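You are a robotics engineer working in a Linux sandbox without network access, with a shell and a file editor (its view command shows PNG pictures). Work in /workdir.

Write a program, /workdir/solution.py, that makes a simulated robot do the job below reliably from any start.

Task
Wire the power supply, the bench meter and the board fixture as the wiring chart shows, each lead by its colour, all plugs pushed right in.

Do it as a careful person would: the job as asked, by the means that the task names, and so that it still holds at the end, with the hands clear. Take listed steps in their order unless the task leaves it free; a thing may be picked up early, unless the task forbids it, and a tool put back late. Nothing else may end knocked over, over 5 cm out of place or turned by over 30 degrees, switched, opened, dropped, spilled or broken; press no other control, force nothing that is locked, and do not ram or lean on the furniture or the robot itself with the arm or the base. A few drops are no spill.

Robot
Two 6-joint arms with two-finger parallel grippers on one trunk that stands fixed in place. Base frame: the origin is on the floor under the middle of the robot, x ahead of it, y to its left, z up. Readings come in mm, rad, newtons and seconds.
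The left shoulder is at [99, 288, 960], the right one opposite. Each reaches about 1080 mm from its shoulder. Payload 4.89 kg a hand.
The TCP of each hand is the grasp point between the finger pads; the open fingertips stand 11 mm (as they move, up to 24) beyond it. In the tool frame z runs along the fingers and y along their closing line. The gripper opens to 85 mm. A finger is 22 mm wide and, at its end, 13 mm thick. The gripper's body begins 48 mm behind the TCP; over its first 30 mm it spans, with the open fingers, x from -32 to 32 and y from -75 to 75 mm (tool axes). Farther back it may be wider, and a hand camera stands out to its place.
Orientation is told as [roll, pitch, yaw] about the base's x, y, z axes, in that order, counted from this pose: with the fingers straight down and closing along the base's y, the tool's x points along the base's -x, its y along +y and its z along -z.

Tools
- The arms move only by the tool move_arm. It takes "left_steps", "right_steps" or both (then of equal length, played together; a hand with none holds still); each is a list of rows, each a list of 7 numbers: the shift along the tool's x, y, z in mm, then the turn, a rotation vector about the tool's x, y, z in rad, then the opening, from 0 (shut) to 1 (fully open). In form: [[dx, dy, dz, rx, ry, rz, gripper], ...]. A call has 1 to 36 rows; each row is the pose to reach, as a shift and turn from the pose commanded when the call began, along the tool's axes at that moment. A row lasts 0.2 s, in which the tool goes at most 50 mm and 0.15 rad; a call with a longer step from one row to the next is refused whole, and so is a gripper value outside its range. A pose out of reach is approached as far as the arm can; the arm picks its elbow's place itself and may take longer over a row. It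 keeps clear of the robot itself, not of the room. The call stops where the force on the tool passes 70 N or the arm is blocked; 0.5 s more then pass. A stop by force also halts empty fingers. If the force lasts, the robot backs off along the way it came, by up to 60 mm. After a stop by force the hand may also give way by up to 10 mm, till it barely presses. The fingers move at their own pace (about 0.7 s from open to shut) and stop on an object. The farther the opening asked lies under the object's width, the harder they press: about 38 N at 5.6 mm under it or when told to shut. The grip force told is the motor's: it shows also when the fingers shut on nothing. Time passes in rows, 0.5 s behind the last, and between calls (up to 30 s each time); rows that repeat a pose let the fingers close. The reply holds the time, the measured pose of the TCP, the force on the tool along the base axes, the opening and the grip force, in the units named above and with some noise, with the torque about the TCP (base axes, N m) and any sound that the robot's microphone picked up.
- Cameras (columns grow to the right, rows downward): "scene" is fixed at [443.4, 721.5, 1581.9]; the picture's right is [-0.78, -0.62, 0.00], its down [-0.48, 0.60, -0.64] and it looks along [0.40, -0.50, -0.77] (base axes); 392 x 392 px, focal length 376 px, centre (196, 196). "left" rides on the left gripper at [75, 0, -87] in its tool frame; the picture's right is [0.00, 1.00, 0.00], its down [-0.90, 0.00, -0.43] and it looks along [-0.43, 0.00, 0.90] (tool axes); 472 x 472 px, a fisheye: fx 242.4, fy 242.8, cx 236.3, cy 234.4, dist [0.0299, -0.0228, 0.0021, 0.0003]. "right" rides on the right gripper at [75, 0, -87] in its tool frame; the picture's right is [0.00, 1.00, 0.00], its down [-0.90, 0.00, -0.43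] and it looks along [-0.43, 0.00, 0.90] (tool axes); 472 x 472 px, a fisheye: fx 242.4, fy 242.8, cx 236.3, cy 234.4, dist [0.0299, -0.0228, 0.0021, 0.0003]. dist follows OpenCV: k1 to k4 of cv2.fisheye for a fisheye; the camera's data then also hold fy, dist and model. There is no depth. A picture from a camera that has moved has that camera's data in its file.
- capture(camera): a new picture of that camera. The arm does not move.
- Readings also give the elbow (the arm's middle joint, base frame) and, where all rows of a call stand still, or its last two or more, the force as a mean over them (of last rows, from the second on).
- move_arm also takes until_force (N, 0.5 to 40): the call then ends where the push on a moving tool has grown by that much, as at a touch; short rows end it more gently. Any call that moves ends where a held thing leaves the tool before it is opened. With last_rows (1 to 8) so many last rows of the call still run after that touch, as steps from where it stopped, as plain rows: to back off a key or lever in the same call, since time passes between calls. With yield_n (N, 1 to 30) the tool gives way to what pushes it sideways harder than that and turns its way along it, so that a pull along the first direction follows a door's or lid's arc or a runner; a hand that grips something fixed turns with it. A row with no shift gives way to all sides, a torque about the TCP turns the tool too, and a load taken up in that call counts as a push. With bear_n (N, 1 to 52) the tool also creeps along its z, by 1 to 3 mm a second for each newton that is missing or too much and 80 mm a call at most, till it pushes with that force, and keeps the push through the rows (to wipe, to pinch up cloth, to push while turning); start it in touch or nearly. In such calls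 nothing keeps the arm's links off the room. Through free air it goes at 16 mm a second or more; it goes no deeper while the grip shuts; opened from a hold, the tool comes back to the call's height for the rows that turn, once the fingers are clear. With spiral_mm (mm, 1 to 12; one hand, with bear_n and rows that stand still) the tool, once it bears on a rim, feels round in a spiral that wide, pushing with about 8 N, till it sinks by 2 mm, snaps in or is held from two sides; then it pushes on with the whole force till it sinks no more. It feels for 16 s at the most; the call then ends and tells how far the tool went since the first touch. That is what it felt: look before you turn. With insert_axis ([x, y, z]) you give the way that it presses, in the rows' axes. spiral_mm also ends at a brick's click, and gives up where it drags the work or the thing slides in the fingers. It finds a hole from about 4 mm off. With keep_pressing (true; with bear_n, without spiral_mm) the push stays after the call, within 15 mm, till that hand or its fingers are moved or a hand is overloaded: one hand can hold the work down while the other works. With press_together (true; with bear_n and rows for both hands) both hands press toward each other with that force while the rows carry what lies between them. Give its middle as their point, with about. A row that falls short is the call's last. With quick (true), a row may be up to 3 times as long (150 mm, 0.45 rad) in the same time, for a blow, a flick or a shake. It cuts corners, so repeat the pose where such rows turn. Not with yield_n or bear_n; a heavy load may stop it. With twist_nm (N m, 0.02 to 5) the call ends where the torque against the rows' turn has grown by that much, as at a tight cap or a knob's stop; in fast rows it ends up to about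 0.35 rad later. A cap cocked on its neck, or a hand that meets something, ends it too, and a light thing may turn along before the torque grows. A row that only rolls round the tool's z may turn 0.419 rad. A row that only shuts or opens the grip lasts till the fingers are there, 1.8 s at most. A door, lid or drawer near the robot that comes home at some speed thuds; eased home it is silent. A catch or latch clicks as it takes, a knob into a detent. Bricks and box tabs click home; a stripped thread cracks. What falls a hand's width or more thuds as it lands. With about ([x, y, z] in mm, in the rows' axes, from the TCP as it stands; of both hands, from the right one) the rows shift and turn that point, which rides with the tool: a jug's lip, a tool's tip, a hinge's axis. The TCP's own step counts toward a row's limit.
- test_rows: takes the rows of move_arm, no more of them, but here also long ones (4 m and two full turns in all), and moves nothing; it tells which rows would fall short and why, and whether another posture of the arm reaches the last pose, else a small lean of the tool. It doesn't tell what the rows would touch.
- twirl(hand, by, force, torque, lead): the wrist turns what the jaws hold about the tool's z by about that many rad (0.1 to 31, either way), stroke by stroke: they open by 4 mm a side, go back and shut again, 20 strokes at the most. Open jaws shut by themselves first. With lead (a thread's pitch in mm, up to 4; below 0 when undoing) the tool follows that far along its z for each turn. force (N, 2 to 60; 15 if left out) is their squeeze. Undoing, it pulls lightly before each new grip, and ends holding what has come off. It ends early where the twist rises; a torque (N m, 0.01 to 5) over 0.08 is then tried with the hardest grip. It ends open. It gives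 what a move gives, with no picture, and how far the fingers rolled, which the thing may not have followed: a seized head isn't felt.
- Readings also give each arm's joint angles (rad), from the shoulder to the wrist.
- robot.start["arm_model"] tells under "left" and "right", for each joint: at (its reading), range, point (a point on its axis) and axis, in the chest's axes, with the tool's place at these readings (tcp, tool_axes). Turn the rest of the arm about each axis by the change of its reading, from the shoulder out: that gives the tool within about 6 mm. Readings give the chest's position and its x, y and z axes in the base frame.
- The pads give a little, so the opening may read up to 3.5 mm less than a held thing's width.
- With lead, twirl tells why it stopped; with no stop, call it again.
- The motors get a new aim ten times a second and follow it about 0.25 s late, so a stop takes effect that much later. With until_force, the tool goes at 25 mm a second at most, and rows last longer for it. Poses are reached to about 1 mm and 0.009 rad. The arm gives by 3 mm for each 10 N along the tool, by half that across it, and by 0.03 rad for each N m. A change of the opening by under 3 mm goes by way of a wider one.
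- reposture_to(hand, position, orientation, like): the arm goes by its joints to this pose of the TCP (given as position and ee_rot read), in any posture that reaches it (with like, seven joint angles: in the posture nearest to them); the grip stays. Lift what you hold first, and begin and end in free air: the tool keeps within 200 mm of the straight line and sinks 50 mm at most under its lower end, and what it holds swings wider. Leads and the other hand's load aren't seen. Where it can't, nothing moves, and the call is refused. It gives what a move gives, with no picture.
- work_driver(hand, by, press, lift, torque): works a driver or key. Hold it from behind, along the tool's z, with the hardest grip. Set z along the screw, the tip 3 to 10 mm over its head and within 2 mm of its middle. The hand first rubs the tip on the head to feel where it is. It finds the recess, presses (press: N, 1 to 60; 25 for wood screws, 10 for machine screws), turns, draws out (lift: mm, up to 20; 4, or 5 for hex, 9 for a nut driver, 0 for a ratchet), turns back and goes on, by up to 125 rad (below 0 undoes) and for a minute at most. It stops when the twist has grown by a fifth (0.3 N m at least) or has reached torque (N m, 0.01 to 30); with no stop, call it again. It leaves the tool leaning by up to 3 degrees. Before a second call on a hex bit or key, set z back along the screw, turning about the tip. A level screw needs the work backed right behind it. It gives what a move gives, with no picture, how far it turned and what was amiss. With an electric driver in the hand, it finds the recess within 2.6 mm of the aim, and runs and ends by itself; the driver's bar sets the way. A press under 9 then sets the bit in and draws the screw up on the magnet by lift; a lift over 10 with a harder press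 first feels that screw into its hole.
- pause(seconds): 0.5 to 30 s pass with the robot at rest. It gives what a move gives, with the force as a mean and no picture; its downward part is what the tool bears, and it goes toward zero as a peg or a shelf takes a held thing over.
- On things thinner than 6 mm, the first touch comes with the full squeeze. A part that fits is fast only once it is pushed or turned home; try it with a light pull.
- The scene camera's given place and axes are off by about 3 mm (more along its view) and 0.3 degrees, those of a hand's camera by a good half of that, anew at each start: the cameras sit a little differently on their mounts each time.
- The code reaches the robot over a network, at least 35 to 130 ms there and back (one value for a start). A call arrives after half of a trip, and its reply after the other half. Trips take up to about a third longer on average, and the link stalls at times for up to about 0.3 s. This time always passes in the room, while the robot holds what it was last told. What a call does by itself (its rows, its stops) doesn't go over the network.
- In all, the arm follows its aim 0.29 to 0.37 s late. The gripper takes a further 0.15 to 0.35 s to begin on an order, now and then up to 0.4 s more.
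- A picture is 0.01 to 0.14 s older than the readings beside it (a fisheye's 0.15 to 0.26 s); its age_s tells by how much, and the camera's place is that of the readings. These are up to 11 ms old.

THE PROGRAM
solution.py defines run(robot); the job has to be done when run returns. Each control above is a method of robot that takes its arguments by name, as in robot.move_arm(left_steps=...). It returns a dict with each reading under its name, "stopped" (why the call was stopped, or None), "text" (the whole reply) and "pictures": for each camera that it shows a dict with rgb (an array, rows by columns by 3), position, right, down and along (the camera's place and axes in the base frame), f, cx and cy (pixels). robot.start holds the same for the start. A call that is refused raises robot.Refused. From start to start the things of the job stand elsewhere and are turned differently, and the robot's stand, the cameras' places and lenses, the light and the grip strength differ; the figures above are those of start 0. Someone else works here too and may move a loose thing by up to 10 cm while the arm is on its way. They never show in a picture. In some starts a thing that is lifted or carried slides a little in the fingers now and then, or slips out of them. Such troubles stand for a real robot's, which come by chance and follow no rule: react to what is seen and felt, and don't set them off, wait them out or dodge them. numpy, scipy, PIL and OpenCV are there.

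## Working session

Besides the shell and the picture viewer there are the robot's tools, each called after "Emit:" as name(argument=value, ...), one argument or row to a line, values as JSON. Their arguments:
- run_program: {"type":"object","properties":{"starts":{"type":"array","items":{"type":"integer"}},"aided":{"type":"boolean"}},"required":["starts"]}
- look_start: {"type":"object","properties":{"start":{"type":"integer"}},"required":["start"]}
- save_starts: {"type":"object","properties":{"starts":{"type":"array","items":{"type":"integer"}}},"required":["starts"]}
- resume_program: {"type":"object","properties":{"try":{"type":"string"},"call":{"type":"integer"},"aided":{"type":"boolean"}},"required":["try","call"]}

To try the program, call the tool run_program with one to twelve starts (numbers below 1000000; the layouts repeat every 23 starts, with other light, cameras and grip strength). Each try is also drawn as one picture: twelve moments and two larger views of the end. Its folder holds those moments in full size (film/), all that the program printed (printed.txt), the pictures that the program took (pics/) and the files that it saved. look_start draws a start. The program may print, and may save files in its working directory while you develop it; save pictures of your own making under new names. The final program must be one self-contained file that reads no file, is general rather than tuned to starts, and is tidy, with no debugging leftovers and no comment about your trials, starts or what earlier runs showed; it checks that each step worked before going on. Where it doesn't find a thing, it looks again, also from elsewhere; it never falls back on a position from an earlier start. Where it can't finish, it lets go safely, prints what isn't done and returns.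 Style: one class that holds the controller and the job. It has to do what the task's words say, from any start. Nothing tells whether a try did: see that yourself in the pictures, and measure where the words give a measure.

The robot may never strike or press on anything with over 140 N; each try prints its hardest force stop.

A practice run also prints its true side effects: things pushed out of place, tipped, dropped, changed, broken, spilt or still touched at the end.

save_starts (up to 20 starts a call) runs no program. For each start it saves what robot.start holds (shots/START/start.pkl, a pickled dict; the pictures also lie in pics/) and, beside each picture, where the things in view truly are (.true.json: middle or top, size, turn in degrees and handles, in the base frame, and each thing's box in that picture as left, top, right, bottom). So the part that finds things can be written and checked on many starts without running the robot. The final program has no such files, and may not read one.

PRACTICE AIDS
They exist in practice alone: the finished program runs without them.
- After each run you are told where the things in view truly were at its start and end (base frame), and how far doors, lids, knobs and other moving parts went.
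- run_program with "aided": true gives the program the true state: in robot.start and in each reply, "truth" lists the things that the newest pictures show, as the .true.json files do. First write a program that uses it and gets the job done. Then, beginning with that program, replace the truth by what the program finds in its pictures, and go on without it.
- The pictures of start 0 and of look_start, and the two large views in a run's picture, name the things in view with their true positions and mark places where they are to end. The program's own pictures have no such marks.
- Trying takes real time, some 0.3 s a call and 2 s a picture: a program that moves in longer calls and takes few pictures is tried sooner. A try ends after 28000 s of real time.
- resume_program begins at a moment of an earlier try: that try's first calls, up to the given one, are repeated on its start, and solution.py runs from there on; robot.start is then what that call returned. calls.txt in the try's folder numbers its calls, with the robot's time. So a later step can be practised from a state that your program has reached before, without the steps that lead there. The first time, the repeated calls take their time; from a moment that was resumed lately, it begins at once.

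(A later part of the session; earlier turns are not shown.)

```bash
cd /workdir; grep -v "scan$" runs/008_start0/log.txt | cut -c1-250
```

```text
    v001 left find_instruments
    v002 right find_instruments
    v003 left find_instruments
    v004 right find_instruments
    v005 left measure_panel
    v006 left measure_panel
    v007 left measure_panel
    v008 left find_wiring
26s survey -> True
35s scan -> [<red [795.  67.] 9 s0.99> <yellow [793. 383.] 0 s0.94> <yellow [792. 554.] 1 s0.93> <black [753. 178.] 0 s0.93> <black [755. 348.] -0 s0.89> <red [ 823. -101.] 8 s0.86>]
35s next_step [<red [795.  67.] 9 s0.99> <yellow [793. 383.] 0 s0.94> <yellow [792. 554.] 1 s0.93> <black [753. 178.] 0 s0.93> <black [755. 348.] -0 s0.89> <red [ 823. -101.] 8 s0.86>] -> [<black [753. 178.] 0 s0.93> [board fixture 0]]
    v011 left pick
51s pick <left lean10> <black [753. 178.] 0 s0.93> -> True
    v012 left carry inhand [ 1.9  0.9 -1.4] tilt 90 gap 12.8 F [-0.4, 0.5, -0.5]
    v013 left carry inhand [ 2.3 -1.2 -1.1] tilt 90 gap 12.8 F [-0.1, 0.3, -0.1]
    v014 left carry inhand [ 1.2 -1.1 -1.6] tilt 89 gap 12.8 F [0.0, -0.7, -0.3]
64s carry <left lean10> [786.5  83.8 780.5] -0.00 -> True
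    v015 left insert inhand [ 1.6  0.  -1.3] tilt 90 gap 12.8 F [0.4, -0.6, 0.7]
    v016 left insert inhand [ 1.7  0.4 -2.6] tilt 89 gap 12.8 F [1.0, 0.4, -0.2]
    v017 left insert inhand [ 1.5  0.6 -1.8] tilt 90 gap 12.8 F [-0.5, 0.1, 0.6]
      ! 78.4 ['the left tool went since the first touch: [13.4, 0.3, 2.3]', 'heard: snap', 'stopped in row 3 (left hand): it sank and bears again, or is held from two sides; the commanded pose is now the measured one'] [[-3.5, 0.9, 1.4]]
    v018 left insert inhand [ 1.8  0.2 -1.3] tilt 88 gap 12.8 F [-1.8, 1.1, 2.3]
81s insert <left lean10> [board fixture 0] -> True
92s scan -> [<red [795.  67.] 9 s0.99> <yellow [792. 382.] 0 s0.96> <yellow [791. 552.] 2 s0.92> <black [756. 342.] 37 s0.89> <red [ 823. -101.] 7 s0.86> <black [714. 322.] -82 s0.56>]
92s next_step [<red [795.  67.] 9 s0.99> <yellow [792. 382.] 0 s0.96> <yellow [791. 552.] 2 s0.92> <black [756. 342.] 37 s0.89> <red [ 823. -101.] 7 s0.86> <black [714. 322.] -82 s0.56>] -> [<black [756. 342.] 37 s0.89> [power supply 2]]
    v021 left pick
107s pick <left lean10> <black [756. 342.] 37 s0.89> -> True
    v022 left carry inhand [ 1.3  0.6 -0.2] tilt 89 gap 13.2 F [-0.5, 0.4, 0.2]
    v023 left carry inhand [ 0.6  0.7 -0.4] tilt 90 gap 12.8 F [0.1, 0.0, -0.3]
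    v024 left carry inhand [1.8 0.2 0.5] tilt 89 gap 12.8 F [-0.1, -0.2, -0.4]
119s carry <left lean10> [786.  394.5 780.5] 0.00 -> True
    v025 left insert inhand [ 1.5 -0.2 -0.5] tilt 89 gap 12.8 F [0.1, -0.2, -1.6]
    v026 left insert inhand [ 1.7 -0.5  0.3] tilt 90 gap 12.8 F [-0.4, -0.4, -0.9]
    v027 left insert inhand [0.3 0.3 0.1] tilt 89 gap 12.8 F [0.7, 0.3, 0.1]
      ! 134.8 ['the left tool went since the first touch: [7.2, -0.3, 1.3]', 'heard: snap', 'stopped in row 3 (left hand): it sank and bears again, or is held from two sides; the commanded pose is now the measured one'] [[-3.2, 0.4, 2.0]]
    v028 left insert inhand [ 1.3 -0.2 -0.2] tilt 86 gap 12.8 F [-1.2, -0.4, 2.1]
138s insert <left lean10> [power supply 2] -> True
149s scan -> [<red [795.  68.] 9 s0.98> <yellow [791. 383.] 0 s0.94> <red [ 823. -100.] 8 s0.91> <yellow [791. 553.] 1 s0.90>]
149s next_step [<red [795.  68.] 9 s0.98> <yellow [791. 383.] 0 s0.94> <red [ 823. -100.] 8 s0.91> <yellow [791. 553.] 1 s0.90>] -> [<red [795.  68.] 9 s0.98> [power supply 1]]
    v031 left pick
165s pick <left lean10> <red [795.  68.] 9 s0.98> -> True
    v032 left carry inhand [ 1.4 -0.9 -3. ] tilt 90 gap 13.1 F [1.1, 0.8, -0.1]
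    v033 left carry inhand [ 3.1 -0.4 -1.1] tilt 90 gap 13.1 F [0.9, 0.0, 0.4]
    v034 left carry inhand [ 3.3  0.  -2.7] tilt 90 gap 12.8 F [-0.6, -0.1, -0.4]
189s carry <left lean10> [786.  439.5 780.5] 0.00 -> True
    v035 left insert inhand [ 3.7 -0.4 -1.9] tilt 91 gap 12.8 F [-0.4, -0.1, -1.0]
    v036 left insert inhand [ 2.3 -1.  -1.3] tilt 90 gap 12.8 F [0.1, 0.5, -0.2]
    v037 left insert inhand [ 2.9 -0.1 -1.3] tilt 90 gap 12.8 F [0.0, -0.7, -0.4]
      ! 203.1 ['the left tool went since the first touch: [12.0, 0.3, 1.0]', 'heard: snap', 'stopped in row 3 (left hand): it sank and bears again, or is held from two sides; the commanded pose is now the measured one'] [[-3.7, -0.6, 3.0]]
    v038 left insert inhand [ 2.4  0.3 -1.7] tilt 88 gap 12.8 F [-1.5, -0.1, 2.1]
206s insert <left lean10> [power supply 1] -> True
216s scan -> [<yellow [791. 383.] -0 s0.97> <red [760. 109.] -63 s0.96> <yellow [791. 554.] 1 s0.90>]
216s next_step [<yellow [791. 383.] -0 s0.97> <red [760. 109.] -63 s0.96> <yellow [791. 554.] 1 s0.90>] -> [<red [760. 109.] -63 s0.96> [bench meter 1]]
    v041 left pick
233s pick <left lean10> <red [760. 109.] -63 s0.96> -> True
    v042 left carry inhand [ 0.8 -0.7  0.3] tilt 90 gap 12.7 F [-0.9, 0.8, -0.1]
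    v043 left carry inhand [1.6 0.6 1.2] tilt 90 gap 12.7 F [0.3, 0.5, -0.3]
    v044 left carry inhand [ 1.9 -0.2 -0.1] tilt 90 gap 12.9 F [-0.1, 0.0, -0.5]
248s carry <left lean10> [786.2 238.8 780.5] -0.00 -> True
    v045 left insert inhand [2.1 0.6 0.6] tilt 90 gap 12.9 F [-0.8, 0.8, -0.5]
    v046 left insert inhand [ 2.3 -0.2  0.7] tilt 90 gap 12.9 F [0.1, -0.2, 0.2]
    v047 left insert inhand [1.2 0.8 1.8] tilt 90 gap 12.9 F [-0.9, -0.4, -0.6]
      ! 263.7 ['the left tool went since the first touch: [7.3, -0.5, 1.5]', 'heard: snap', 'stopped in row 3 (left hand): it sank and bears again, or is held from two sides; the commanded pose is now the measured one'] [[-2.8, 0.7, 0.8]]
    v048 left insert inhand [ 2.3  1.7 -0.1] tilt 87 gap 12.9 F [-2.3, 0.8, 1.5]
266s insert <left lean10> [bench meter 1] -> True
278s scan -> [<yellow [791. 383.] -0 s0.96> <yellow [790. 554.] 1 s0.90> <black [826. 384.] 31 s0.36>]
278s next_step [<yellow [791. 383.] -0 s0.96> <yellow [790. 554.] 1 s0.90> <black [826. 384.] 31 s0.36>] -> [<yellow [791. 383.] -0 s0.96> [board fixture 1]]
    v051 left pick
296s pick <left lean10> <yellow [791. 383.] -0 s0.96> -> True
      ! 297.0 ['stopped in row 2 (left hand): the held thing left the tool; the commanded pose is now the measured one'] [[1.6, 0.6, -0.5]]
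297s carry <left lean10> [786.5  38.8 780.5] -0.00 -> False
309s scan -> [<yellow [791. 385.] 3 s0.95> <yellow [791. 553.] 2 s0.88>]
309s next_step [<yellow [791. 385.] 3 s0.95> <yellow [791. 553.] 2 s0.88>] -> [<yellow [791. 385.] 3 s0.95> [board fixture 1]]
    v054 left pick
328s pick <left lean10> <yellow [791. 385.] 3 s0.95> -> True
      ! 330.0 ["stopped in row 3 (left hand): the force on the tool changed by as much as was asked; the commanded pose now lies on the row's line, as far along as th"] [[11.4, -4.6, -5.2]]
330s carry <left lean10> [786.5  38.8 780.5] -0.00 -> False
341s scan -> [<yellow [791. 385.] 4 s0.96> <yellow [791. 552.] 1 s0.91>]
341s next_step [<yellow [791. 385.] 4 s0.96> <yellow [791. 552.] 1 s0.91>] -> [<yellow [791. 385.] 4 s0.96> [board fixture 1]]
    v057 left pick
355s pick <left lean10> <yellow [791. 385.] 4 s0.96> -> True
    v058 left carry inhand [ 4.3  2.5 -2.7] tilt 89 gap 14.4 F [-0.8, 0.7, -1.4]
    v059 left carry inhand [ 5.1  2.1 -2. ] tilt 89 gap 14.4 F [0.5, 0.8, -0.6]
    v060 left carry inhand [ 4.8  2.5 -1.9] tilt 89 gap 14.4 F [-0.3, 0.3, -0.4]
378s carry <left lean10> [786.5  38.8 780.5] -0.00 -> True
    v061 left insert inhand [ 5.9  0.2 -3.6] tilt 89 gap 14.4 F [-0.6, -0.2, 0.5]
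    v062 left insert inhand [ 6.   3.3 -1.6] tilt 89 gap 14.3 F [1.1, 0.0, -0.3]
    v063 left insert inhand [ 4.3  1.9 -2.9] tilt 88 gap 14.3 F [-5.3, -0.5, 1.0]
      ! 396.1 ['the left tool went since the first touch: [14.6, -2.4, 3.5]', 'heard: snap', 'stopped in row 3 (left hand): it sank and bears again, or is held from two sides; the commanded pose is now the measured one'] [[-3.8, -0.7, 1.2]]
    v064 left insert inhand [ 4.6  2.6 -2.2] tilt 88 gap 13.6 F [-1.6, 0.6, 0.7]
399s insert <left lean10> [board fixture 1] -> True
411s scan -> [<yellow [779. 382.] 58 s0.94>]
411s next_step [<yellow [779. 382.] 58 s0.94>] -> [<yellow [779. 382.] 58 s0.94> [bench meter 2]]
    v067 left pick
428s pick <left lean10> <yellow [779. 382.] 58 s0.94> -> True
    v068 left carry inhand [ 0.6 -0.3 -1.2] tilt 90 gap 12.7 F [0.3, -0.6, -0.9]
    v069 left carry inhand [ 0.5 -0.3  0. ] tilt 90 gap 12.7 F [-0.7, 0.5, 0.5]
    v070 left carry inhand [ 2.1  0.6 -1.1] tilt 90 gap 12.8 F [-0.8, 1.1, -0.7]
444s carry <left lean10> [786.  193.8 780.5] -0.00 -> True
    v071 left insert inhand [ 2.6 -0.5 -1.5] tilt 90 gap 12.8 F [-0.2, 0.8, -0.7]
    v072 left insert inhand [ 1.4 -0.  -0.6] tilt 90 gap 12.8 F [-0.2, 0.4, -0.2]
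    v073 left insert inhand [ 0.6 -0.2  0.5] tilt 90 gap 12.8 F [-0.3, 0.1, -0.7]
      ! 458.2 ['the left tool went since the first touch: [13.4, 0.1, 1.9]', 'heard: snap', 'stopped in row 3 (left hand): it sank and bears again, or is held from two sides; the commanded pose is now the measured one'] [[-2.4, 0.1, 2.1]]
    v074 left insert inhand [ 0.3 -0.1 -0.6] tilt 87 gap 12.8 F [-0.5, -0.5, 1.9]
461s insert <left lean10> [bench meter 2] -> True
472s scan -> []
472s next_step [] -> None
```

```bash
cd /workdir; ls; ls dev runs; cat dev/vision.py
```

```text
__pycache__
dev
m1.png
m2.png
m3.png
pics
runs
shots
solution.py
start0
dev:
base.py
build.sh
cam.py
debug.py
job.py
mont.py
t1.py
t2.py
t3.py
t4.py
trace.py
vdbg.py
vis0.py
vision.py

runs:
003_start0
004_start0
005_start23
005_start24
005_start25
005_start26
005_start27
005_start28
005_start29
005_start30
005_start31
005_start32
005_start33
005_start34
006_start35
006_start36
006_start37
006_start38
006_start39
006_start40
006_start41
006_start42
006_start43
006_start44
006_start45
007_start46
007_start69
007_start92
008_start0
008_start3
"""Wires the power supply, the bench meter and the board fixture as the wiring chart shows.

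Lengths are in mm and angles in rad; places are in the base frame unless a name says otherwise.
"""
import itertools
from types import SimpleNamespace

import cv2
import numpy as np
from scipy import ndimage
from scipy.optimize import least_squares
from scipy.spatial.transform import Rotation

# The robot. The camera's and the pads' places are in the tool frame.
HANDS = ("left", "right")
SIDE = {"left": 1, "right": -1}
FINGERS_DOWN = np.diag([-1.0, 1.0, -1.0])
CAMERA_PLACE = np.array([75.0, 0.0, -87.0])
CAMERA_AXES = np.array([[0.0, 1.0, 0.0], [-0.9025, 0.0, -0.4307], [-0.4307, 0.0, 0.9025]])
OPEN_PAD_CORNER = (9.5, 42.4, 10.2)
FULL_GAP = 85.0
FINGER_REACH = 24.0
FINGER_HALF_WIDTH = 11.0
FINGER_THICKNESS = 13.0

# The instruments, each with the colours of its sockets from left to right.
PANELS = {"power supply": ("green", "red", "black"),
          "bench meter": ("red", "red", "black"),
          "board fixture": ("black", "red", "blue")}
SOCKET_PITCH = 45.0
SOCKET_RADIUS = 9.4
SOCKET_HEIGHT = 40.0
CASE_HALF_WIDTH, CASE_DEPTH, CASE_HEIGHT = 86.0, 115.0, 74.0

# The leads. A plug's place is the middle of its square body, its yaw the way that its pin points.
LEADS = ("red", "black", "yellow")
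PLUG_HALF_WIDTH = 6.5
PLUG_HALF_LENGTH = 14.0
PIN_LENGTH = 14.0
BOOT_LENGTH = 12.0

UP = np.array([0.0, 0.0, 1.0])


# ---------------------------------------------------------------- geometry

def ahead(yaw):
    return np.array([np.cos(yaw), np.sin(yaw), 0.0])


def leftward(yaw):
    return np.array([-np.sin(yaw), np.cos(yaw), 0.0])


def wrapped(angle):
    return (angle + np.pi) % (2 * np.pi) - np.pi


def distance(a, b):
    return float(np.linalg.norm(np.subtract(a, b)))


def tool_axes(yaw, lean):
    """The tool's axes (columns) with the fingers down, leaning toward yaw and closing across it."""
    return Rotation.from_euler("xyz", [0.0, -lean, yaw]).as_matrix() @ FINGERS_DOWN


def socket_place(panel, index):
    return panel.place + leftward(panel.yaw) * SOCKET_PITCH * (1 - index)


def climb(score, start, step, levels=6):
    """Maximises score, which rates an array of parameter rows, on finer and finer grids."""
    best = np.array(start, float)
    grid = np.array(list(itertools.product(range(-2, 3), repeat=len(best)))) * step
    for level in range(levels):
        trials = best + grid * 0.6 ** level
        scores = score(trials)
        best = trials[scores.argmax()]
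    return best, float(scores.max())


# ---------------------------------------------------------------- pictures

def make_view(picture, origin, axes):
    """A white-balanced fisheye picture, taken from origin with axes (rows: right, down, along)."""
    rgb = picture["rgb"].astype(np.float32) + 4
    rows, columns = rgb.shape[:2]
    white = np.median(rgb[rows // 12:rows // 2, columns // 5:-columns // 5].reshape(-1, 3), axis=0)
    return SimpleNamespace(rgb=rgb / white, origin=origin, axes=axes,
                           focal=np.array([picture["f"], picture["fy"]]),
                           centre=np.array([picture["cx"], picture["cy"]]) - 0.5,
                           lens=np.append(np.array(picture["dist"])[::-1], 1.0))


def project(view, points):
    q = (np.asarray(points) - view.origin) @ view.axes.T
    radius = np.maximum(np.hypot(q[..., 0], q[..., 1]), 1e-9)
    angle = np.arctan2(radius, q[..., 2])
    bent = angle * np.polyval(view.lens, angle ** 2)
    return q[..., :2] * (bent / radius)[..., None] * view.focal + view.centre


def rays(view, pixels):
    q = (np.asarray(pixels, float) - view.centre) / view.focal
    bent = np.maximum(np.hypot(q[..., 0], q[..., 1]), 1e-9)
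    angle = bent
    for _ in range(8):
        angle = bent / np.polyval(view.lens, angle ** 2)
    return np.concatenate([q * (np.sin(angle) / bent)[..., None], np.cos(angle)[..., None]], -1) @ view.axes


def sample(image, pixels):
    """The values of a one-channel image at these (column, row) places."""
    return ndimage.map_coordinates(image, [pixels[..., 1], pixels[..., 0]], order=1, mode="nearest")


def rectify(view, corner, across, down, shape):
    """The picture laid on a grid in space, and the pixel that each of its points came from."""
    rows, columns = np.indices(shape)
    pixels = project(view, corner + columns[..., None] * across + rows[..., None] * down).astype(np.float32)
    image = cv2.remap(view.rgb, pixels[..., 0], pixels[..., 1], cv2.INTER_LINEAR)
    return np.maximum(image, 0.01), pixels


def ground_of(image, span):
    """The image without the dark things that are narrower than span pixels."""
    disc = cv2.getStructuringElement(cv2.MORPH_ELLIPSE, (span, span))
    return cv2.morphologyEx(cv2.GaussianBlur(image, (0, 0), 1.0), cv2.MORPH_CLOSE, disc)


def tints(rgb, span=None):
    """How much each pixel has of each colour, from 0 to 1. Black things are narrower than span pixels."""
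    r, g, b = np.moveaxis(rgb, -1, 0)

    def excess(high, low, least, most):
        return np.clip(((high - low) / (high + low) - least) / (most - least), 0, 1)

    maps = {"red": excess(r, np.maximum(g, b), 0.11, 0.33), "yellow": excess(np.minimum(r, g), b, 0.07, 0.33),
            "green": excess(g, np.maximum(r, b), 0.05, 0.15), "blue": excess(b, np.maximum(r, g), 0.05, 0.17)}
    value = rgb.max(-1)
    shade = value / (ground_of(value, span) if span else 1.0)
    maps["black"] = np.clip((0.83 - shade) / 0.25, 0, 1) * (1 - np.max(list(maps.values()), axis=0))
    return maps


def find_camera_place(views):
    """Where the camera really sits on the gripper, from the outline of the open finger pads."""
    x, y, z = OPEN_PAD_CORNER
    strokes = [((x, y + 1.5, z), (x, y + 6, z)), ((x - 3, y, z), (3 - x, y, z)), ((-x, y, z - 3), (-x, y, z - 28))]
    edges = np.array([np.linspace(a, b, 10) * [1, side, 1] for side in (-1, 1) for a, b in strokes])
    view = SimpleNamespace(**{**vars(views[0]), "origin": CAMERA_PLACE, "axes": CAMERA_AXES})
    image = cv2.GaussianBlur(np.max([np.minimum(v.rgb.mean(-1), 1) for v in views], axis=0), (0, 0), 0.7)
    pixels = project(view, edges)
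    normals = (pixels[:, -1] - pixels[:, 0]) @ [[0, -1], [1, 0]]
    pads = project(view, [[0, side * (y + 3), z - 12] for side in (-1, 1) for _ in strokes])
    normals *= (np.sign(((pixels.mean(1) - pads) * normals).sum(1)) / np.linalg.norm(normals, axis=1))[:, None]

    def contrast(shifts, width):
        at = project(view, edges - shifts[:, None, None])
        return (sample(image, at + width * normals[:, None]) - sample(image, at - width * normals[:, None])).mean((1, 2))

    shift, _ = climb(lambda shifts: contrast(shifts, 3), np.zeros(3), 2.0)
    shift, score = climb(lambda shifts: contrast(shifts, 1), shift, 0.4)
    return CAMERA_PLACE + shift if score > 0.2 else None


def find_panels(view):
    """The instruments in view, roughly: each shows a level row of three discs in its own colours."""
    discs = {}
    for colour, strength in tints(view.rgb, 45).items():
        outlines, _ = cv2.findContours((strength > 0.6).astype(np.uint8), cv2.RETR_LIST, cv2.CHAIN_APPROX_NONE)
        discs[colour] = []
        for outline in outlines:
            hull = cv2.convexHull(outline)
            m = cv2.moments(hull)
            if 10 < m["m00"] < 1500 and cv2.contourArea(outline) > 0.6 * m["m00"]:
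                ray = rays(view, [m["m10"] / m["m00"], m["m01"] / m["m00"]])
                if ray[2] < -0.3:
                    discs[colour].append((ray / -ray[2], rays(view, hull[:, 0])))
    panels = {}
    for name, colours in PANELS.items():
        least = 9.0
        for left, right in itertools.product(discs[colours[0]], discs[colours[2]]):
            row = left[0] - right[0]
            drop = 2 * SOCKET_PITCH / max(np.linalg.norm(row), 1e-6)
            if row[1] * drop < 1.6 * SOCKET_PITCH or not 60 < drop < 500:
                continue
            yaw = np.arctan2(-row[0], row[1])
            for middle in discs[colours[1]]:
                misfit = distance(middle[0], (left[0] + right[0]) / 2) * drop
                if misfit > 4:
                    continue
                for ray, rim in (left, middle, right):
                    on_face = rim * (drop * ray @ ahead(yaw) / (rim @ ahead(yaw)))[:, None]
                    misfit += np.abs(np.linalg.norm(on_face - drop * ray, axis=1) - SOCKET_RADIUS + 0.6).mean()
                if misfit < least:
                    least = misfit
                    panels[name] = SimpleNamespace(place=view.origin + drop * middle[0], yaw=yaw)
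    return panels


def find_disc(view, place, yaw):
    """The pixel at the middle of the socket's disc near this place, or None."""
    angles = np.linspace(0, 2 * np.pi, 48, endpoint=False)
    circle = np.column_stack([np.cos(angles), np.sin(angles), np.ones(len(angles))])
    face = np.array([leftward(yaw), UP])
    radii = np.arange(SOCKET_RADIUS - 3.4, SOCKET_RADIUS + 3.2, 0.25)
    paleness = view.rgb.min(-1)
    for _ in range(4):
        spokes = place + (circle[:, :2] @ face)[:, None] * radii[:, None]
        rise = np.maximum(np.diff(sample(paleness, project(view, spokes))), 0) ** 2 + 1e-9
        rim = rise @ (radii[1:] - 0.125) / rise.sum(1)
        fit = least_squares(lambda v: circle @ v - rim, [0, 0, SOCKET_RADIUS], loss="cauchy", f_scale=0.4)
        place = place + fit.x[:2] @ face
    if np.mean(np.abs(fit.fun) < 0.7) > 0.75 and abs(fit.x[2] - SOCKET_RADIUS) < 1:
        return project(view, place)
    return None


def fit_panel(view, panel):
    """The panel's exact place from a close view, or None."""
    pixels = [find_disc(view, socket_place(panel, index), panel.yaw) for index in range(3)]
    if any(pixel is None for pixel in pixels):
        return None

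    def misses(v):
        trial = SimpleNamespace(place=v[:3], yaw=v[3])
        return (project(view, [socket_place(trial, index) for index in range(3)]) - pixels).ravel()

    fit = least_squares(misses, [*panel.place, panel.yaw])
    return SimpleNamespace(place=fit.x[:3], yaw=fit.x[3]) if np.abs(fit.fun).max() < 1.5 else None


def read_chart(view, middle, yaw):
    """The two sockets (instrument, index) of each lead, or None, from a chart standing about at middle.

    The chart draws all sockets as a row of rings in their colours; a lead's ends fill their rings.
    """
    shape = (260, 760)
    image, _ = rectify(view, middle + leftward(yaw) * shape[1] / 2 + UP * shape[0] / 2, -leftward(yaw), -UP, shape)
    image = image / ground_of(image, 41)
    ink = 1 - cv2.GaussianBlur(image.min(-1), (0, 0), 0.8)
    angles = np.linspace(0, 2 * np.pi, 16, endpoint=False)
    circle = np.column_stack([np.cos(angles), np.sin(angles)])
    maps = tints(image)
    rings = [colour for colours in PANELS.values() for colour in colours]
    ends = []
    for colour in (rings[0], rings[-1]):
        spread = cv2.GaussianBlur(maps[colour], (0, 0), 7)
        peaks = (spread == ndimage.maximum_filter(spread, 25)) & (spread > 0.15)
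        ends.append(np.argwhere(peaks)[:, ::-1])
    for first, last in itertools.product(*ends):
        span = last - first
        if span[0] < 200 or abs(span[1]) > 0.2 * span[0]:
            continue
        unit = span[0] / 340
        line = first + np.linspace(-0.02, 1.02, 360)[:, None] * span
        inked = np.sort(sample(ink, line[:, None] + 7 * unit * circle), axis=1)[:, :8].mean(1)
        inked = ndimage.gaussian_filter1d(inked, 1.5)
        found = np.flatnonzero((inked == ndimage.maximum_filter1d(inked, 45)) & (inked > 0.2))
        if len(found) != len(rings):
            continue
        wiring = {colour: [] for colour in LEADS}
        sockets = [(name, index) for name in PANELS for index in range(3)]
        for socket, ring, at in zip(sockets, rings, line[found]):
            if sample(ink, at + unit * circle).mean() > 0.35:
                fill = {colour: sample(maps[colour], at + unit * circle).mean() for colour in LEADS}
                wiring[max(fill, key=fill.get)].append(socket)
            elif sample(maps[ring], at + 8 * unit * circle).mean() < 0.2:
                break
        else:
            if all(len(pair) == 2 for pair in wiring.values()):
                return wiring
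    return None


def case_corners(panel):
    return np.array([panel.place + ahead(panel.yaw) * x + leftward(panel.yaw) * y + UP * (z - SOCKET_HEIGHT)
                     for x in (-2, CASE_DEPTH) for y in (-CASE_HALF_WIDTH - 2, CASE_HALF_WIDTH + 2)
                     for z in (0, CASE_HEIGHT + 12)])


def make_plan(view, middle, half_size, panels=()):
    """The picture laid on the level plane through middle, at 1 mm a pixel, as maps of the leads' colours."""
    corner = middle - [*half_size, 0]
    shape = (2 * half_size[1], 2 * half_size[0])
    image, pixels = rectify(view, corner, np.array([1.0, 0, 0]), np.array([0, 1.0, 0]), shape)
    off_axis = np.linalg.norm((pixels - view.centre) / view.focal, axis=-1)
    above_fingers = pixels[..., 1] < view.centre[1] + 0.06 * view.focal[1]
    seen = ((off_axis < 0.94) & above_fingers).astype(np.uint8)
    for pair in itertools.pairwise(sorted(panels, key=lambda panel: panel.place[1])):
        sight = np.vstack([case_corners(panel) for panel in pair]) - view.origin
        shadow = view.origin + sight * ((middle[2] - view.origin[2]) / np.minimum(sight[:, 2], -10))[:, None]
        cv2.fillConvexPoly(seen, cv2.convexHull((shadow - corner)[:, :2].astype(np.int32)), 0)
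    image[seen == 0] = 1.0
    maps = tints(image, 41)
    return SimpleNamespace(corner=corner, eye=view.origin, seen=seen, maps={c: maps[c] for c in LEADS})


def plug_outline():
    """Points round a plug seen from above, by part: x, y, outward x, outward y, half height."""
    w, l = PLUG_HALF_WIDTH, PLUG_HALF_LENGTH
    return {"left": [(x, w, 0, 1, 5.5) for x in np.linspace(2 - l, l - 2, 9)],
            "right": [(x, -w, 0, -1, 5.5) for x in np.linspace(2 - l, l - 2, 9)],
            "front": [(l, y, 1, 0, 5.5) for y in (-4.5, -3.7, -3, 3, 3.7, 4.5)],
            "back": [(-l, y, -1, 0, 5.5) for y in (-5.5, -5, 5, 5.5)],
            "boot": [(-l - s, side * (4.2 - s / 8), 0, side, 1.5) for s in (7, 9, 11) for side in (-1, 1)]}


def plug_contrast(plan, colour, poses, margin):
    """By part of the outline, the colour just inside and just outside of plugs at poses (x, y, yaw)."""
    slant = (poses[0, :2] - plan.eye[:2]) / (plan.eye[2] - plan.corner[2])
    turn = np.exp(1j * poses[:, 2:])
    origin = (poses[:, :2] - plan.corner[:2]) @ [[1], [1j]]
    slant = complex(*slant)
    parts = {}
    for name, points in plug_outline().items():
        x, y, nx, ny, height = np.array(points).T
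        normal = turn * (nx + 1j * ny)
        edge = origin + turn * (x + 1j * y) + height * slant * np.sign((normal * np.conj(slant)).real)
        parts[name] = [sample(plan.maps[colour], np.stack([at.real, at.imag], -1)).mean(1)
                       for at in (edge - margin * normal, edge + margin * normal)]
    return parts


def plug_likeness(plan, colour, poses):
    parts = plug_contrast(plan, colour, poses, 2.5)
    steps = np.array([parts[name][0] - parts[name][1] for name in ("left", "right", "front", "boot")])
    return 0.6 * steps.mean(0) + 0.4 * steps.min(0)


def fit_plug(plan, colour, pose):
    """The plug that fits best near pose (x, y, yaw)."""
    def sharpness(poses):
        return sum(inside - outside for inside, outside in plug_contrast(plan, colour, poses, 1.2).values())

    pose, _ = climb(lambda poses: plug_likeness(plan, colour, poses), pose, [1.5, 1.5, 0.07], 3)
    pose, _ = climb(sharpness, pose, [0.6, 0.6, 0.03], 5)
    return SimpleNamespace(colour=colour, place=np.array([*pose[:2], plan.corner[2]]), yaw=wrapped(pose[2]),
                           score=float(plug_likeness(plan, colour, pose[None])[0]))


def find_plugs(plan, colour):
    """The plugs of this colour that lie in the plan, the surest first."""
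    bulk = cv2.GaussianBlur(plan.maps[colour], (0, 0), 5)
    peaks = np.argwhere((bulk == ndimage.maximum_filter(bulk, 15)) & (bulk > 0.45))
    trials = np.array([(along * np.cos(yaw) - aside * np.sin(yaw), along * np.sin(yaw) + aside * np.cos(yaw), yaw)
                       for yaw in np.arange(36) * np.pi / 18 for along in range(-9, 19, 3) for aside in (-2, 0, 2)])
    found = []
    for row, column in sorted(peaks, key=lambda at: -bulk[tuple(at)])[:20]:
        poses = trials + [plan.corner[0] + column, plan.corner[1] + row, 0]
        scores = plug_likeness(plan, colour, poses)
        if scores.max() > 0.25:
            found.append(fit_plug(plan, colour, poses[scores.argmax()]))
    return distinct([plug for plug in found if plug.score > 0.35])


def distinct(plugs):
    """The plugs, the surest first, without second sightings of the same one."""
    kept = []
    for plug in sorted(plugs, key=lambda p: -p.score):
        if all(other.colour != plug.colour or distance(other.place, plug.place) > 12 for other in kept):
            kept.append(plug)
    return kept
```

```bash
cd /workdir; cat dev/job.py; cat dev/build.sh; cat dev/debug.py dev/trace.py
```

```text
# ---------------------------------------------------------------- the job

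class Wirer:
    """Moves the two arms, and wires the instruments with them."""

    LEAN = np.radians(10)
    APPROACH_GAP = 26.0
    CARRY_HEIGHT = 68.0
    LANE = 85.0

    def __init__(self, robot):
        self.robot = robot
        self.state = robot.start
        self.gap = {hand: FULL_GAP for hand in HANDS}
        self.camera_place = {hand: CAMERA_PLACE for hand in HANDS}
        chest = np.array(self.state["chest position"])
        self.shoulder = {hand: chest + self.state["arm_model"][hand]["point"][0] for hand in HANDS}
        self.panels = {}
        self.bench = None
        self.wiring = None
        self.filled = {}

    # ------------------------------------------------------------ controller

    def pose(self, hand):
        turn = Rotation.from_euler("xyz", self.state[f"{hand}_ee_rot"]).as_matrix()
        return np.array(self.state[f"{hand}_position"]), turn @ FINGERS_DOWN

    def move_hands(self, goals, pace=40.0, **options):
        """Takes hands straight to their (place, axes), at pace mm a row. False if the move was stopped."""
        while True:
            ways = {}
            for hand, (place, axes) in goals.items():
                here, facing = self.pose(hand)
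                ways[hand] = np.append(facing.T @ (place - here), Rotation.from_matrix(facing.T @ axes).as_rotvec())
            count = max(int(max(np.linalg.norm(way[:3]) / pace, np.linalg.norm(way[3:]) / 0.13)) + 1
                        for way in ways.values())
            steps = {f"{hand}_steps": [[*(way * row / count).tolist(), self.gap[hand] / FULL_GAP]
                                       for row in range(1, min(count, 36) + 1)] for hand, way in ways.items()}
            self.state = self.robot.move_arm(**steps, **options)
            if self.state["stopped"] or count <= 36:
                return not self.state["stopped"]

    def move(self, hand, place, axes, pace=40.0, **options):
        return self.move_hands({hand: (place, axes)}, pace, **options)

    def hold_still(self, hand, rows, **options):
        steps = [[0.0] * 6 + [self.gap[hand] / FULL_GAP]] * rows
        self.state = self.robot.move_arm(**{f"{hand}_steps": steps}, **options)

    def grip(self, hand, gap):
        """Works the fingers and gives the gap that they reach."""
        self.gap[hand] = gap
        self.hold_still(hand, 2)
        return self.state[f"{hand}_finger_gap"]

    def settle(self):
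        self.state = self.robot.pause(seconds=0.5)

    def look(self, hand):
        """A view from the hand's camera. Its place is the mean of two noisy readings."""
        self.settle()
        picture = self.robot.capture(camera=hand)["pictures"][hand]
        place, axes = self.pose(hand)
        origin = place + axes @ self.camera_place[hand]
        told_origin = picture["position"] + axes @ (self.camera_place[hand] - CAMERA_PLACE)
        told_axes = np.array([picture["right"], picture["down"], picture["along"]])
        return make_view(picture, (origin + told_origin) / 2, (CAMERA_AXES @ axes.T + told_axes) / 2)

    def reaches(self, hand, place, axes):
        """Whether the arm takes this pose with its elbow still bent."""
        wrist = place - 242 * axes[:, 2] - self.shoulder[hand]
        outward = np.sqrt(max(wrist[0] ** 2 + wrist[1] ** 2 - 133 ** 2, 0))
        return outward > 250 and np.hypot(outward - 100, wrist[2]) < 800

    def rest_pose(self, hand):
        return self.shoulder[hand] + [470, 130 * SIDE[hand], 110], tool_axes(0, 0)

    def make_room(self, hand):
        """Takes the other hand out of this one's way."""
        other = HANDS[hand == "left"]
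        if distance(self.pose(other)[0], self.rest_pose(other)[0]) > 20:
            self.move(other, *self.rest_pose(other))

    # ------------------------------------------------------------ survey

    def calibrate(self, hand, views):
        place = find_camera_place(views)
        if place is not None:
            self.camera_place[hand] = place
        return place is not None

    def find_instruments(self):
        height = min(self.pose(hand)[0][2] for hand in HANDS)
        views = {hand: [] for hand in HANDS}
        for forward, aside, lean in ((650, 70, 0.0), (690, 70, 0.2), (700, 180, 0.3), (700, -60, 0.3), (600, 0, 0.3)):
            self.move_hands({hand: (np.array([self.shoulder[hand][0] + forward, aside + 220 * SIDE[hand], height]),
                                    tool_axes(0, lean)) for hand in HANDS})
            for hand in HANDS:
                view = self.look(hand)
                views[hand].append(view)
                for name, panel in find_panels(view).items():
                    panel.range = distance(panel.place, view.origin)
                    if name not in self.panels or panel.range < self.panels[name].range:
                        self.panels[name] = panel
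            if lean and len(self.panels) == len(PANELS) and all(self.calibrate(hand, views[hand]) for hand in HANDS):
                return True
        return False

    def measure_panel(self, name):
        for back, up, aside in ((70, 75, 0), (60, 90, 20), (90, 110, -20)):
            panel = self.panels[name]
            place = panel.place - back * ahead(panel.yaw) + up * UP + aside * leftward(panel.yaw)
            axes = tool_axes(panel.yaw, np.radians(25))
            hand = "left" if self.reaches("left", place, axes) else "right"
            self.make_room(hand)
            self.move(hand, place, axes)
            view = self.look(hand)
            exact = fit_panel(view, find_panels(view).get(name, panel))
            if exact and distance(exact.place, panel.place) < 25:
                self.panels[name] = exact
                return True
        return False

    def find_wiring(self):
        for forward, up, aside, lean in ((0, 220, 0, 62), (20, 240, 70, 65), (20, 240, -70, 65), (-80, 260, 0, 55)):
            place = self.middle + forward * ahead(self.yaw) + up * UP + aside * leftward(self.yaw)
            hand = "left" if place[1] > 0 else "right"
            self.make_room(hand)
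            self.move(hand, place, tool_axes(self.yaw, np.radians(lean)))
            self.wiring = read_chart(self.look(hand), self.middle + 265 * ahead(self.yaw) + 150 * UP, self.yaw)
            if self.wiring:
                return True
        return False

    def survey(self):
        if not self.find_instruments():
            return False
        if not all(self.measure_panel(name) for name in sorted(PANELS, key=lambda n: self.panels[n].place[1])):
            return False
        self.middle = np.mean([panel.place for panel in self.panels.values()], axis=0)
        self.yaw = np.mean([panel.yaw for panel in self.panels.values()])
        self.bench = self.middle[2] - SOCKET_HEIGHT
        return self.find_wiring()

    def seat(self, socket):
        """The place and yaw of a plug that is right in this socket."""
        panel = self.panels[socket[0]]
        place = socket_place(panel, socket[1]) - PLUG_HALF_LENGTH * ahead(panel.yaw)
        return np.array([*place[:2], self.middle[2]]), panel.yaw

    def plan_of(self, view, middle, half_size):
        return make_plan(view, np.array([*middle[:2], self.bench + PLUG_HALF_WIDTH]), half_size, self.panels.values())

    def loose_plugs(self, plan, colour):
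        """The plugs of this colour in the plan, without those that stick in sockets."""
        images = []
        for socket in self.filled:
            sight = self.seat(socket)[0] - plan.eye
            images.append(plan.eye + sight * (plan.corner[2] - plan.eye[2]) / sight[2])
        return [plug for plug in find_plugs(plan, colour) if all(distance(plug.place, at) > 25 for at in images)]

    def scan(self):
        """The loose plugs on the bench."""
        for hand in HANDS:
            self.gap[hand] = FULL_GAP
        self.move_hands({hand: (self.middle - 130 * ahead(self.yaw) + 200 * SIDE[hand] * leftward(self.yaw) + 210 * UP,
                                tool_axes(self.yaw, 0)) for hand in HANDS})
        plugs = []
        for hand in HANDS:
            view = self.look(hand)
            plan = self.plan_of(view, view.origin + [110, 50 * SIDE[hand], 0], (230, 320))
            plugs += [plug for colour in LEADS for plug in self.loose_plugs(plan, colour)]
        return distinct(plugs)

    # ------------------------------------------------------------ handling

    def hand_pose(self, hold, place, yaw):
        """The pose of the hand that puts its plug at this place and yaw."""
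        axes = tool_axes(yaw, hold.lean)
        return place - axes @ hold.offset, axes

    def new_hold(self, hand, lean, clearance=1.5):
        """A grip from above: the offset is the plug's place in the tool frame."""
        tips = UP * (clearance + FINGER_HALF_WIDTH * np.sin(lean) - PLUG_HALF_WIDTH) - 2 * ahead(0)
        return SimpleNamespace(hand=hand, lean=lean, offset=np.array([0, 0, FINGER_REACH]) - tool_axes(0, lean).T @ tips)

    def pick(self, hold, plug):
        hand = hold.hand
        self.make_room(hand)
        place, axes = self.hand_pose(hold, plug.place, plug.yaw)
        self.gap[hand] = self.APPROACH_GAP
        self.move(hand, place + 130 * UP, axes)
        for _ in range(4):
            self.move(hand, place + 55 * UP, axes)
            found = self.loose_plugs(self.plan_of(self.look(hand), plug.place, (90, 90)), plug.colour)
            found = [other for other in found if distance(other.place, plug.place) < 40]
            if not found:
                return False
            settled = distance(found[0].place, plug.place) < 5 and abs(wrapped(found[0].yaw - plug.yaw)) < 0.1
            plug = found[0]
            place, axes = self.hand_pose(hold, plug.place, plug.yaw)
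            if settled:
                break
        else:
            return False
        self.move(hand, place + 18 * UP, axes)
        self.move(hand, place + 5 * UP, axes, 5, until_force=5)
        self.move(hand, place, axes, 2, until_force=5)
        gap = self.grip(hand, 0)
        if abs(gap - 2 * PLUG_HALF_WIDTH) > 2:
            self.grip(hand, self.APPROACH_GAP)
            self.move(hand, place + 100 * UP, axes)
            return False
        here, facing = self.pose(hand)
        hold.offset[2] += (here + facing @ hold.offset - plug.place)[2]
        hold.plug = plug
        return True

    def carry(self, hold, place, yaw):
        """Lifts the plug, takes it along the instruments' fronts and leaves it over this place."""
        start, start_yaw = hold.plug.place, hold.plug.yaw
        lift = UP * (self.bench + self.CARRY_HEIGHT)
        backing = max((start - self.middle) @ ahead(self.yaw) + self.LANE, 0)
        stops = [(start, start_yaw), (start - backing * ahead(self.yaw), start_yaw), (place, yaw)]
        for at, heading in stops:
            if not self.move(hold.hand, *self.hand_pose(hold, at * [1, 1, 0] + lift, heading), 15, until_force=8):
                return False
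            self.look(hold.hand)
        return True

    def put_down(self, hold, place, yaw):
        self.move(hold.hand, *self.hand_pose(hold, place + UP, yaw), 5, until_force=5)
        self.grip(hold.hand, self.APPROACH_GAP)

    def insert(self, hold, socket):
        hand = hold.hand
        seat, yaw = self.seat(socket)
        for back in (PIN_LENGTH + 25, PIN_LENGTH + 8, PIN_LENGTH + 3):
            if not self.move(hand, *self.hand_pose(hold, seat - back * ahead(yaw), yaw), 5, until_force=8):
                return False
            self.look(hand)
        self.hold_still(hand, 3, bear_n=25, spiral_mm=5, insert_axis=(self.pose(hand)[1].T @ ahead(yaw)).tolist())
        snapped = "snap" in self.state["text"]
        self.look(hand)
        self.grip(hand, self.APPROACH_GAP)
        return snapped

    def rise(self, hand):
        place, axes = self.pose(hand)
        self.move(hand, place + 40 * UP - 5 * axes[:, 2], axes, 15)
        self.move(hand, np.array([*place[:2], self.bench + 160]) - 20 * ahead(self.yaw), axes)

    # ------------------------------------------------------------ the job

    def next_step(self, plugs):
        for colour in self.ORDER:
            sockets = sorted((s for s in self.wiring[colour] if s not in self.filled), key=lambda s: self.seat(s)[0][1])
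            loose = sorted([p for p in plugs if p.colour == colour][:len(sockets)], key=lambda p: p.place[1])
            if loose:
                return max(zip(loose, sockets), key=lambda pair: abs(pair[0].place[1] - self.seat(pair[1])[0][1])
                           + 50 * (pair[0].place[1] - np.mean([p.place[1] for p in loose])) / 85
                           * np.sign(self.seat(pair[1])[0][1] - pair[0].place[1]))
        return None

    ORDER = ("black", "red", "yellow")

    def plug_in(self, plug, socket):
        holds = [self.new_hold(hand, lean) for lean in (self.LEAN, 2 * self.LEAN) for hand in HANDS]
        holds = [hold for hold in holds if self.reaches(hold.hand, *self.hand_pose(hold, plug.place, plug.yaw))]
        seat, yaw = self.seat(socket)
        direct = [hold for hold in holds if self.reaches(hold.hand, *self.hand_pose(hold, seat, yaw))]
        hold = (direct or holds)[0]
        if self.pick(hold, plug):
            if direct:
                if self.carry(hold, seat - self.LANE * ahead(yaw), yaw) and self.insert(hold, socket):
                    self.filled[socket] = plug.colour
            else:
                spot = np.array([self.middle[0] - 150, 0, plug.place[2]])
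                self.carry(hold, spot, yaw)
                self.put_down(hold, spot, yaw)
            self.grip(hold.hand, self.APPROACH_GAP)
        self.rise(hold.hand)

    def run(self):
        if not self.survey():
            print("Not done: the instruments or the chart were not found.")
            return
        for _ in range(12):
            step = self.next_step(self.scan())
            if not step:
                break
            self.plug_in(*step)
        self.move_hands({hand: self.rest_pose(hand) for hand in HANDS})


def run(robot):
    Wirer(robot).run()
#!/bin/bash
# build.sh dev|final [extra dev file]
cd /workdir
if [ "$1" = final ]; then cat dev/vision.py dev/job.py > solution.py; else
(cat dev/vision.py dev/job.py; echo; cat dev/trace.py dev/debug.py $2) > solution.py; fi
python3 -m py_compile solution.py


# ================= DEV ONLY =================
import pickle, time
np.set_printoptions(suppress=True, linewidth=220, precision=1)
LOG = []
def log(*a):
    LOG.append(' '.join(str(x) for x in a))
def brief(x):
    if isinstance(x, SimpleNamespace):
        if hasattr(x, 'colour') and hasattr(x, 'place'): return f'<{x.colour} {x.place[:2].round()} {np.degrees(x.yaw):.0f} s{getattr(x,"score",0):.2f}>'
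        if hasattr(x, 'hand'): return f'<{x.hand} lean{np.degrees(x.lean):.0f}>'
        return '<..>'
    if isinstance(x, (list, tuple)): return '[' + ' '.join(brief(y) for y in x) + ']'
    if isinstance(x, float): return f'{x:.2f}'
    return str(x)
class Dev(Wirer):
    n = 0; held = None
    def look(self, hand):
        v = super().look(hand)
        self.n += 1
        r = self.robot.last_capture
        import inspect
        who = inspect.stack()[1].function
        place, axes = self.pose(hand)
        pickle.dump(dict(picture=r['pictures'][hand], truth=r.get('truth'), hand=hand, who=who, place=place, axes=axes, camera_place=self.camera_place[hand],
                         origin=v.origin, vaxes=v.axes, gap=self.state[hand+'_finger_gap'], panels={k: vars(p) for k, p in self.panels.items()}, bench=self.bench,
                         filled=dict(self.filled), hold={k: x for k, x in vars(self.held).items() if not isinstance(x, SimpleNamespace)} if self.held else None,
                         colour=self.held.plug.colour if self.held and hasattr(self.held, 'plug') else None), open(f'v{self.n:03d}.pkl', 'wb'))
        cv2.imwrite(f'v{self.n:03d}.jpg', r['pictures'][hand]['rgb'][:, :, ::-1])
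        msg = f'    v{self.n:03d} {hand} {who}'
        if self.gap[hand] == 0 and self.held and r.get('truth'):
            T = [t for t in r['truth'] if 'plug' in t['name']]
            if T:
                t = min(T, key=lambda t: distance(t['centre'], place)); yaw = np.radians(t['yaw'] + 90)
                q = axes.T @ (np.array(t['centre']) + (axes @ tool_axes(0, self.held.lean).T)[:, 0] - place) - self.held.offset
                msg += f" inhand {tool_axes(0, self.held.lean) @ q} tilt {t['tilt']} gap {self.state[hand+'_finger_gap']} F {self.state[hand+'_wrist_force']}"
        log(msg)
        return v
class Spy:
    def __init__(s, robot): s._r = robot
    def __getattr__(s, k): return getattr(s._r, k)
    def capture(s, **kw):
        s.last_capture = s._r.capture(**kw); return s.last_capture
    def move_arm(s, **kw):
        r = s._r.move_arm(**kw)
        ex = [l[:150] for l in r['text'].split('\n') if not l.startswith(('left_', 'right_', 'clock', 'chest')) and 'joints allow' not in l]
        if ex: log('      !', r['clock'], ex, [r[h + '_wrist_force'] for h in HANDS if h + '_steps' in kw])
        return r
def traced(name):
    f = getattr(Wirer, name)
    def g(self, *a, **k):
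        if a and isinstance(a[0], SimpleNamespace) and hasattr(a[0], 'hand'): self.held = a[0]
        out = f(self, *a, **k)
        log(f"{self.state['clock']:.0f}s {name}", *map(brief, a), '->', brief(out))
        return out
    setattr(Dev, name, g)
for name in TRACE:
    if hasattr(Wirer, name): traced(name)
def run(robot):
    w = Dev(Spy(robot))
    try:
        w.run()
    finally:
        open('log.txt', 'w').write('\n'.join(LOG) + '\n')
        print('filled', len(w.filled))
TRACE = 'survey scan next_step pick carry insert put_down'.split()
```

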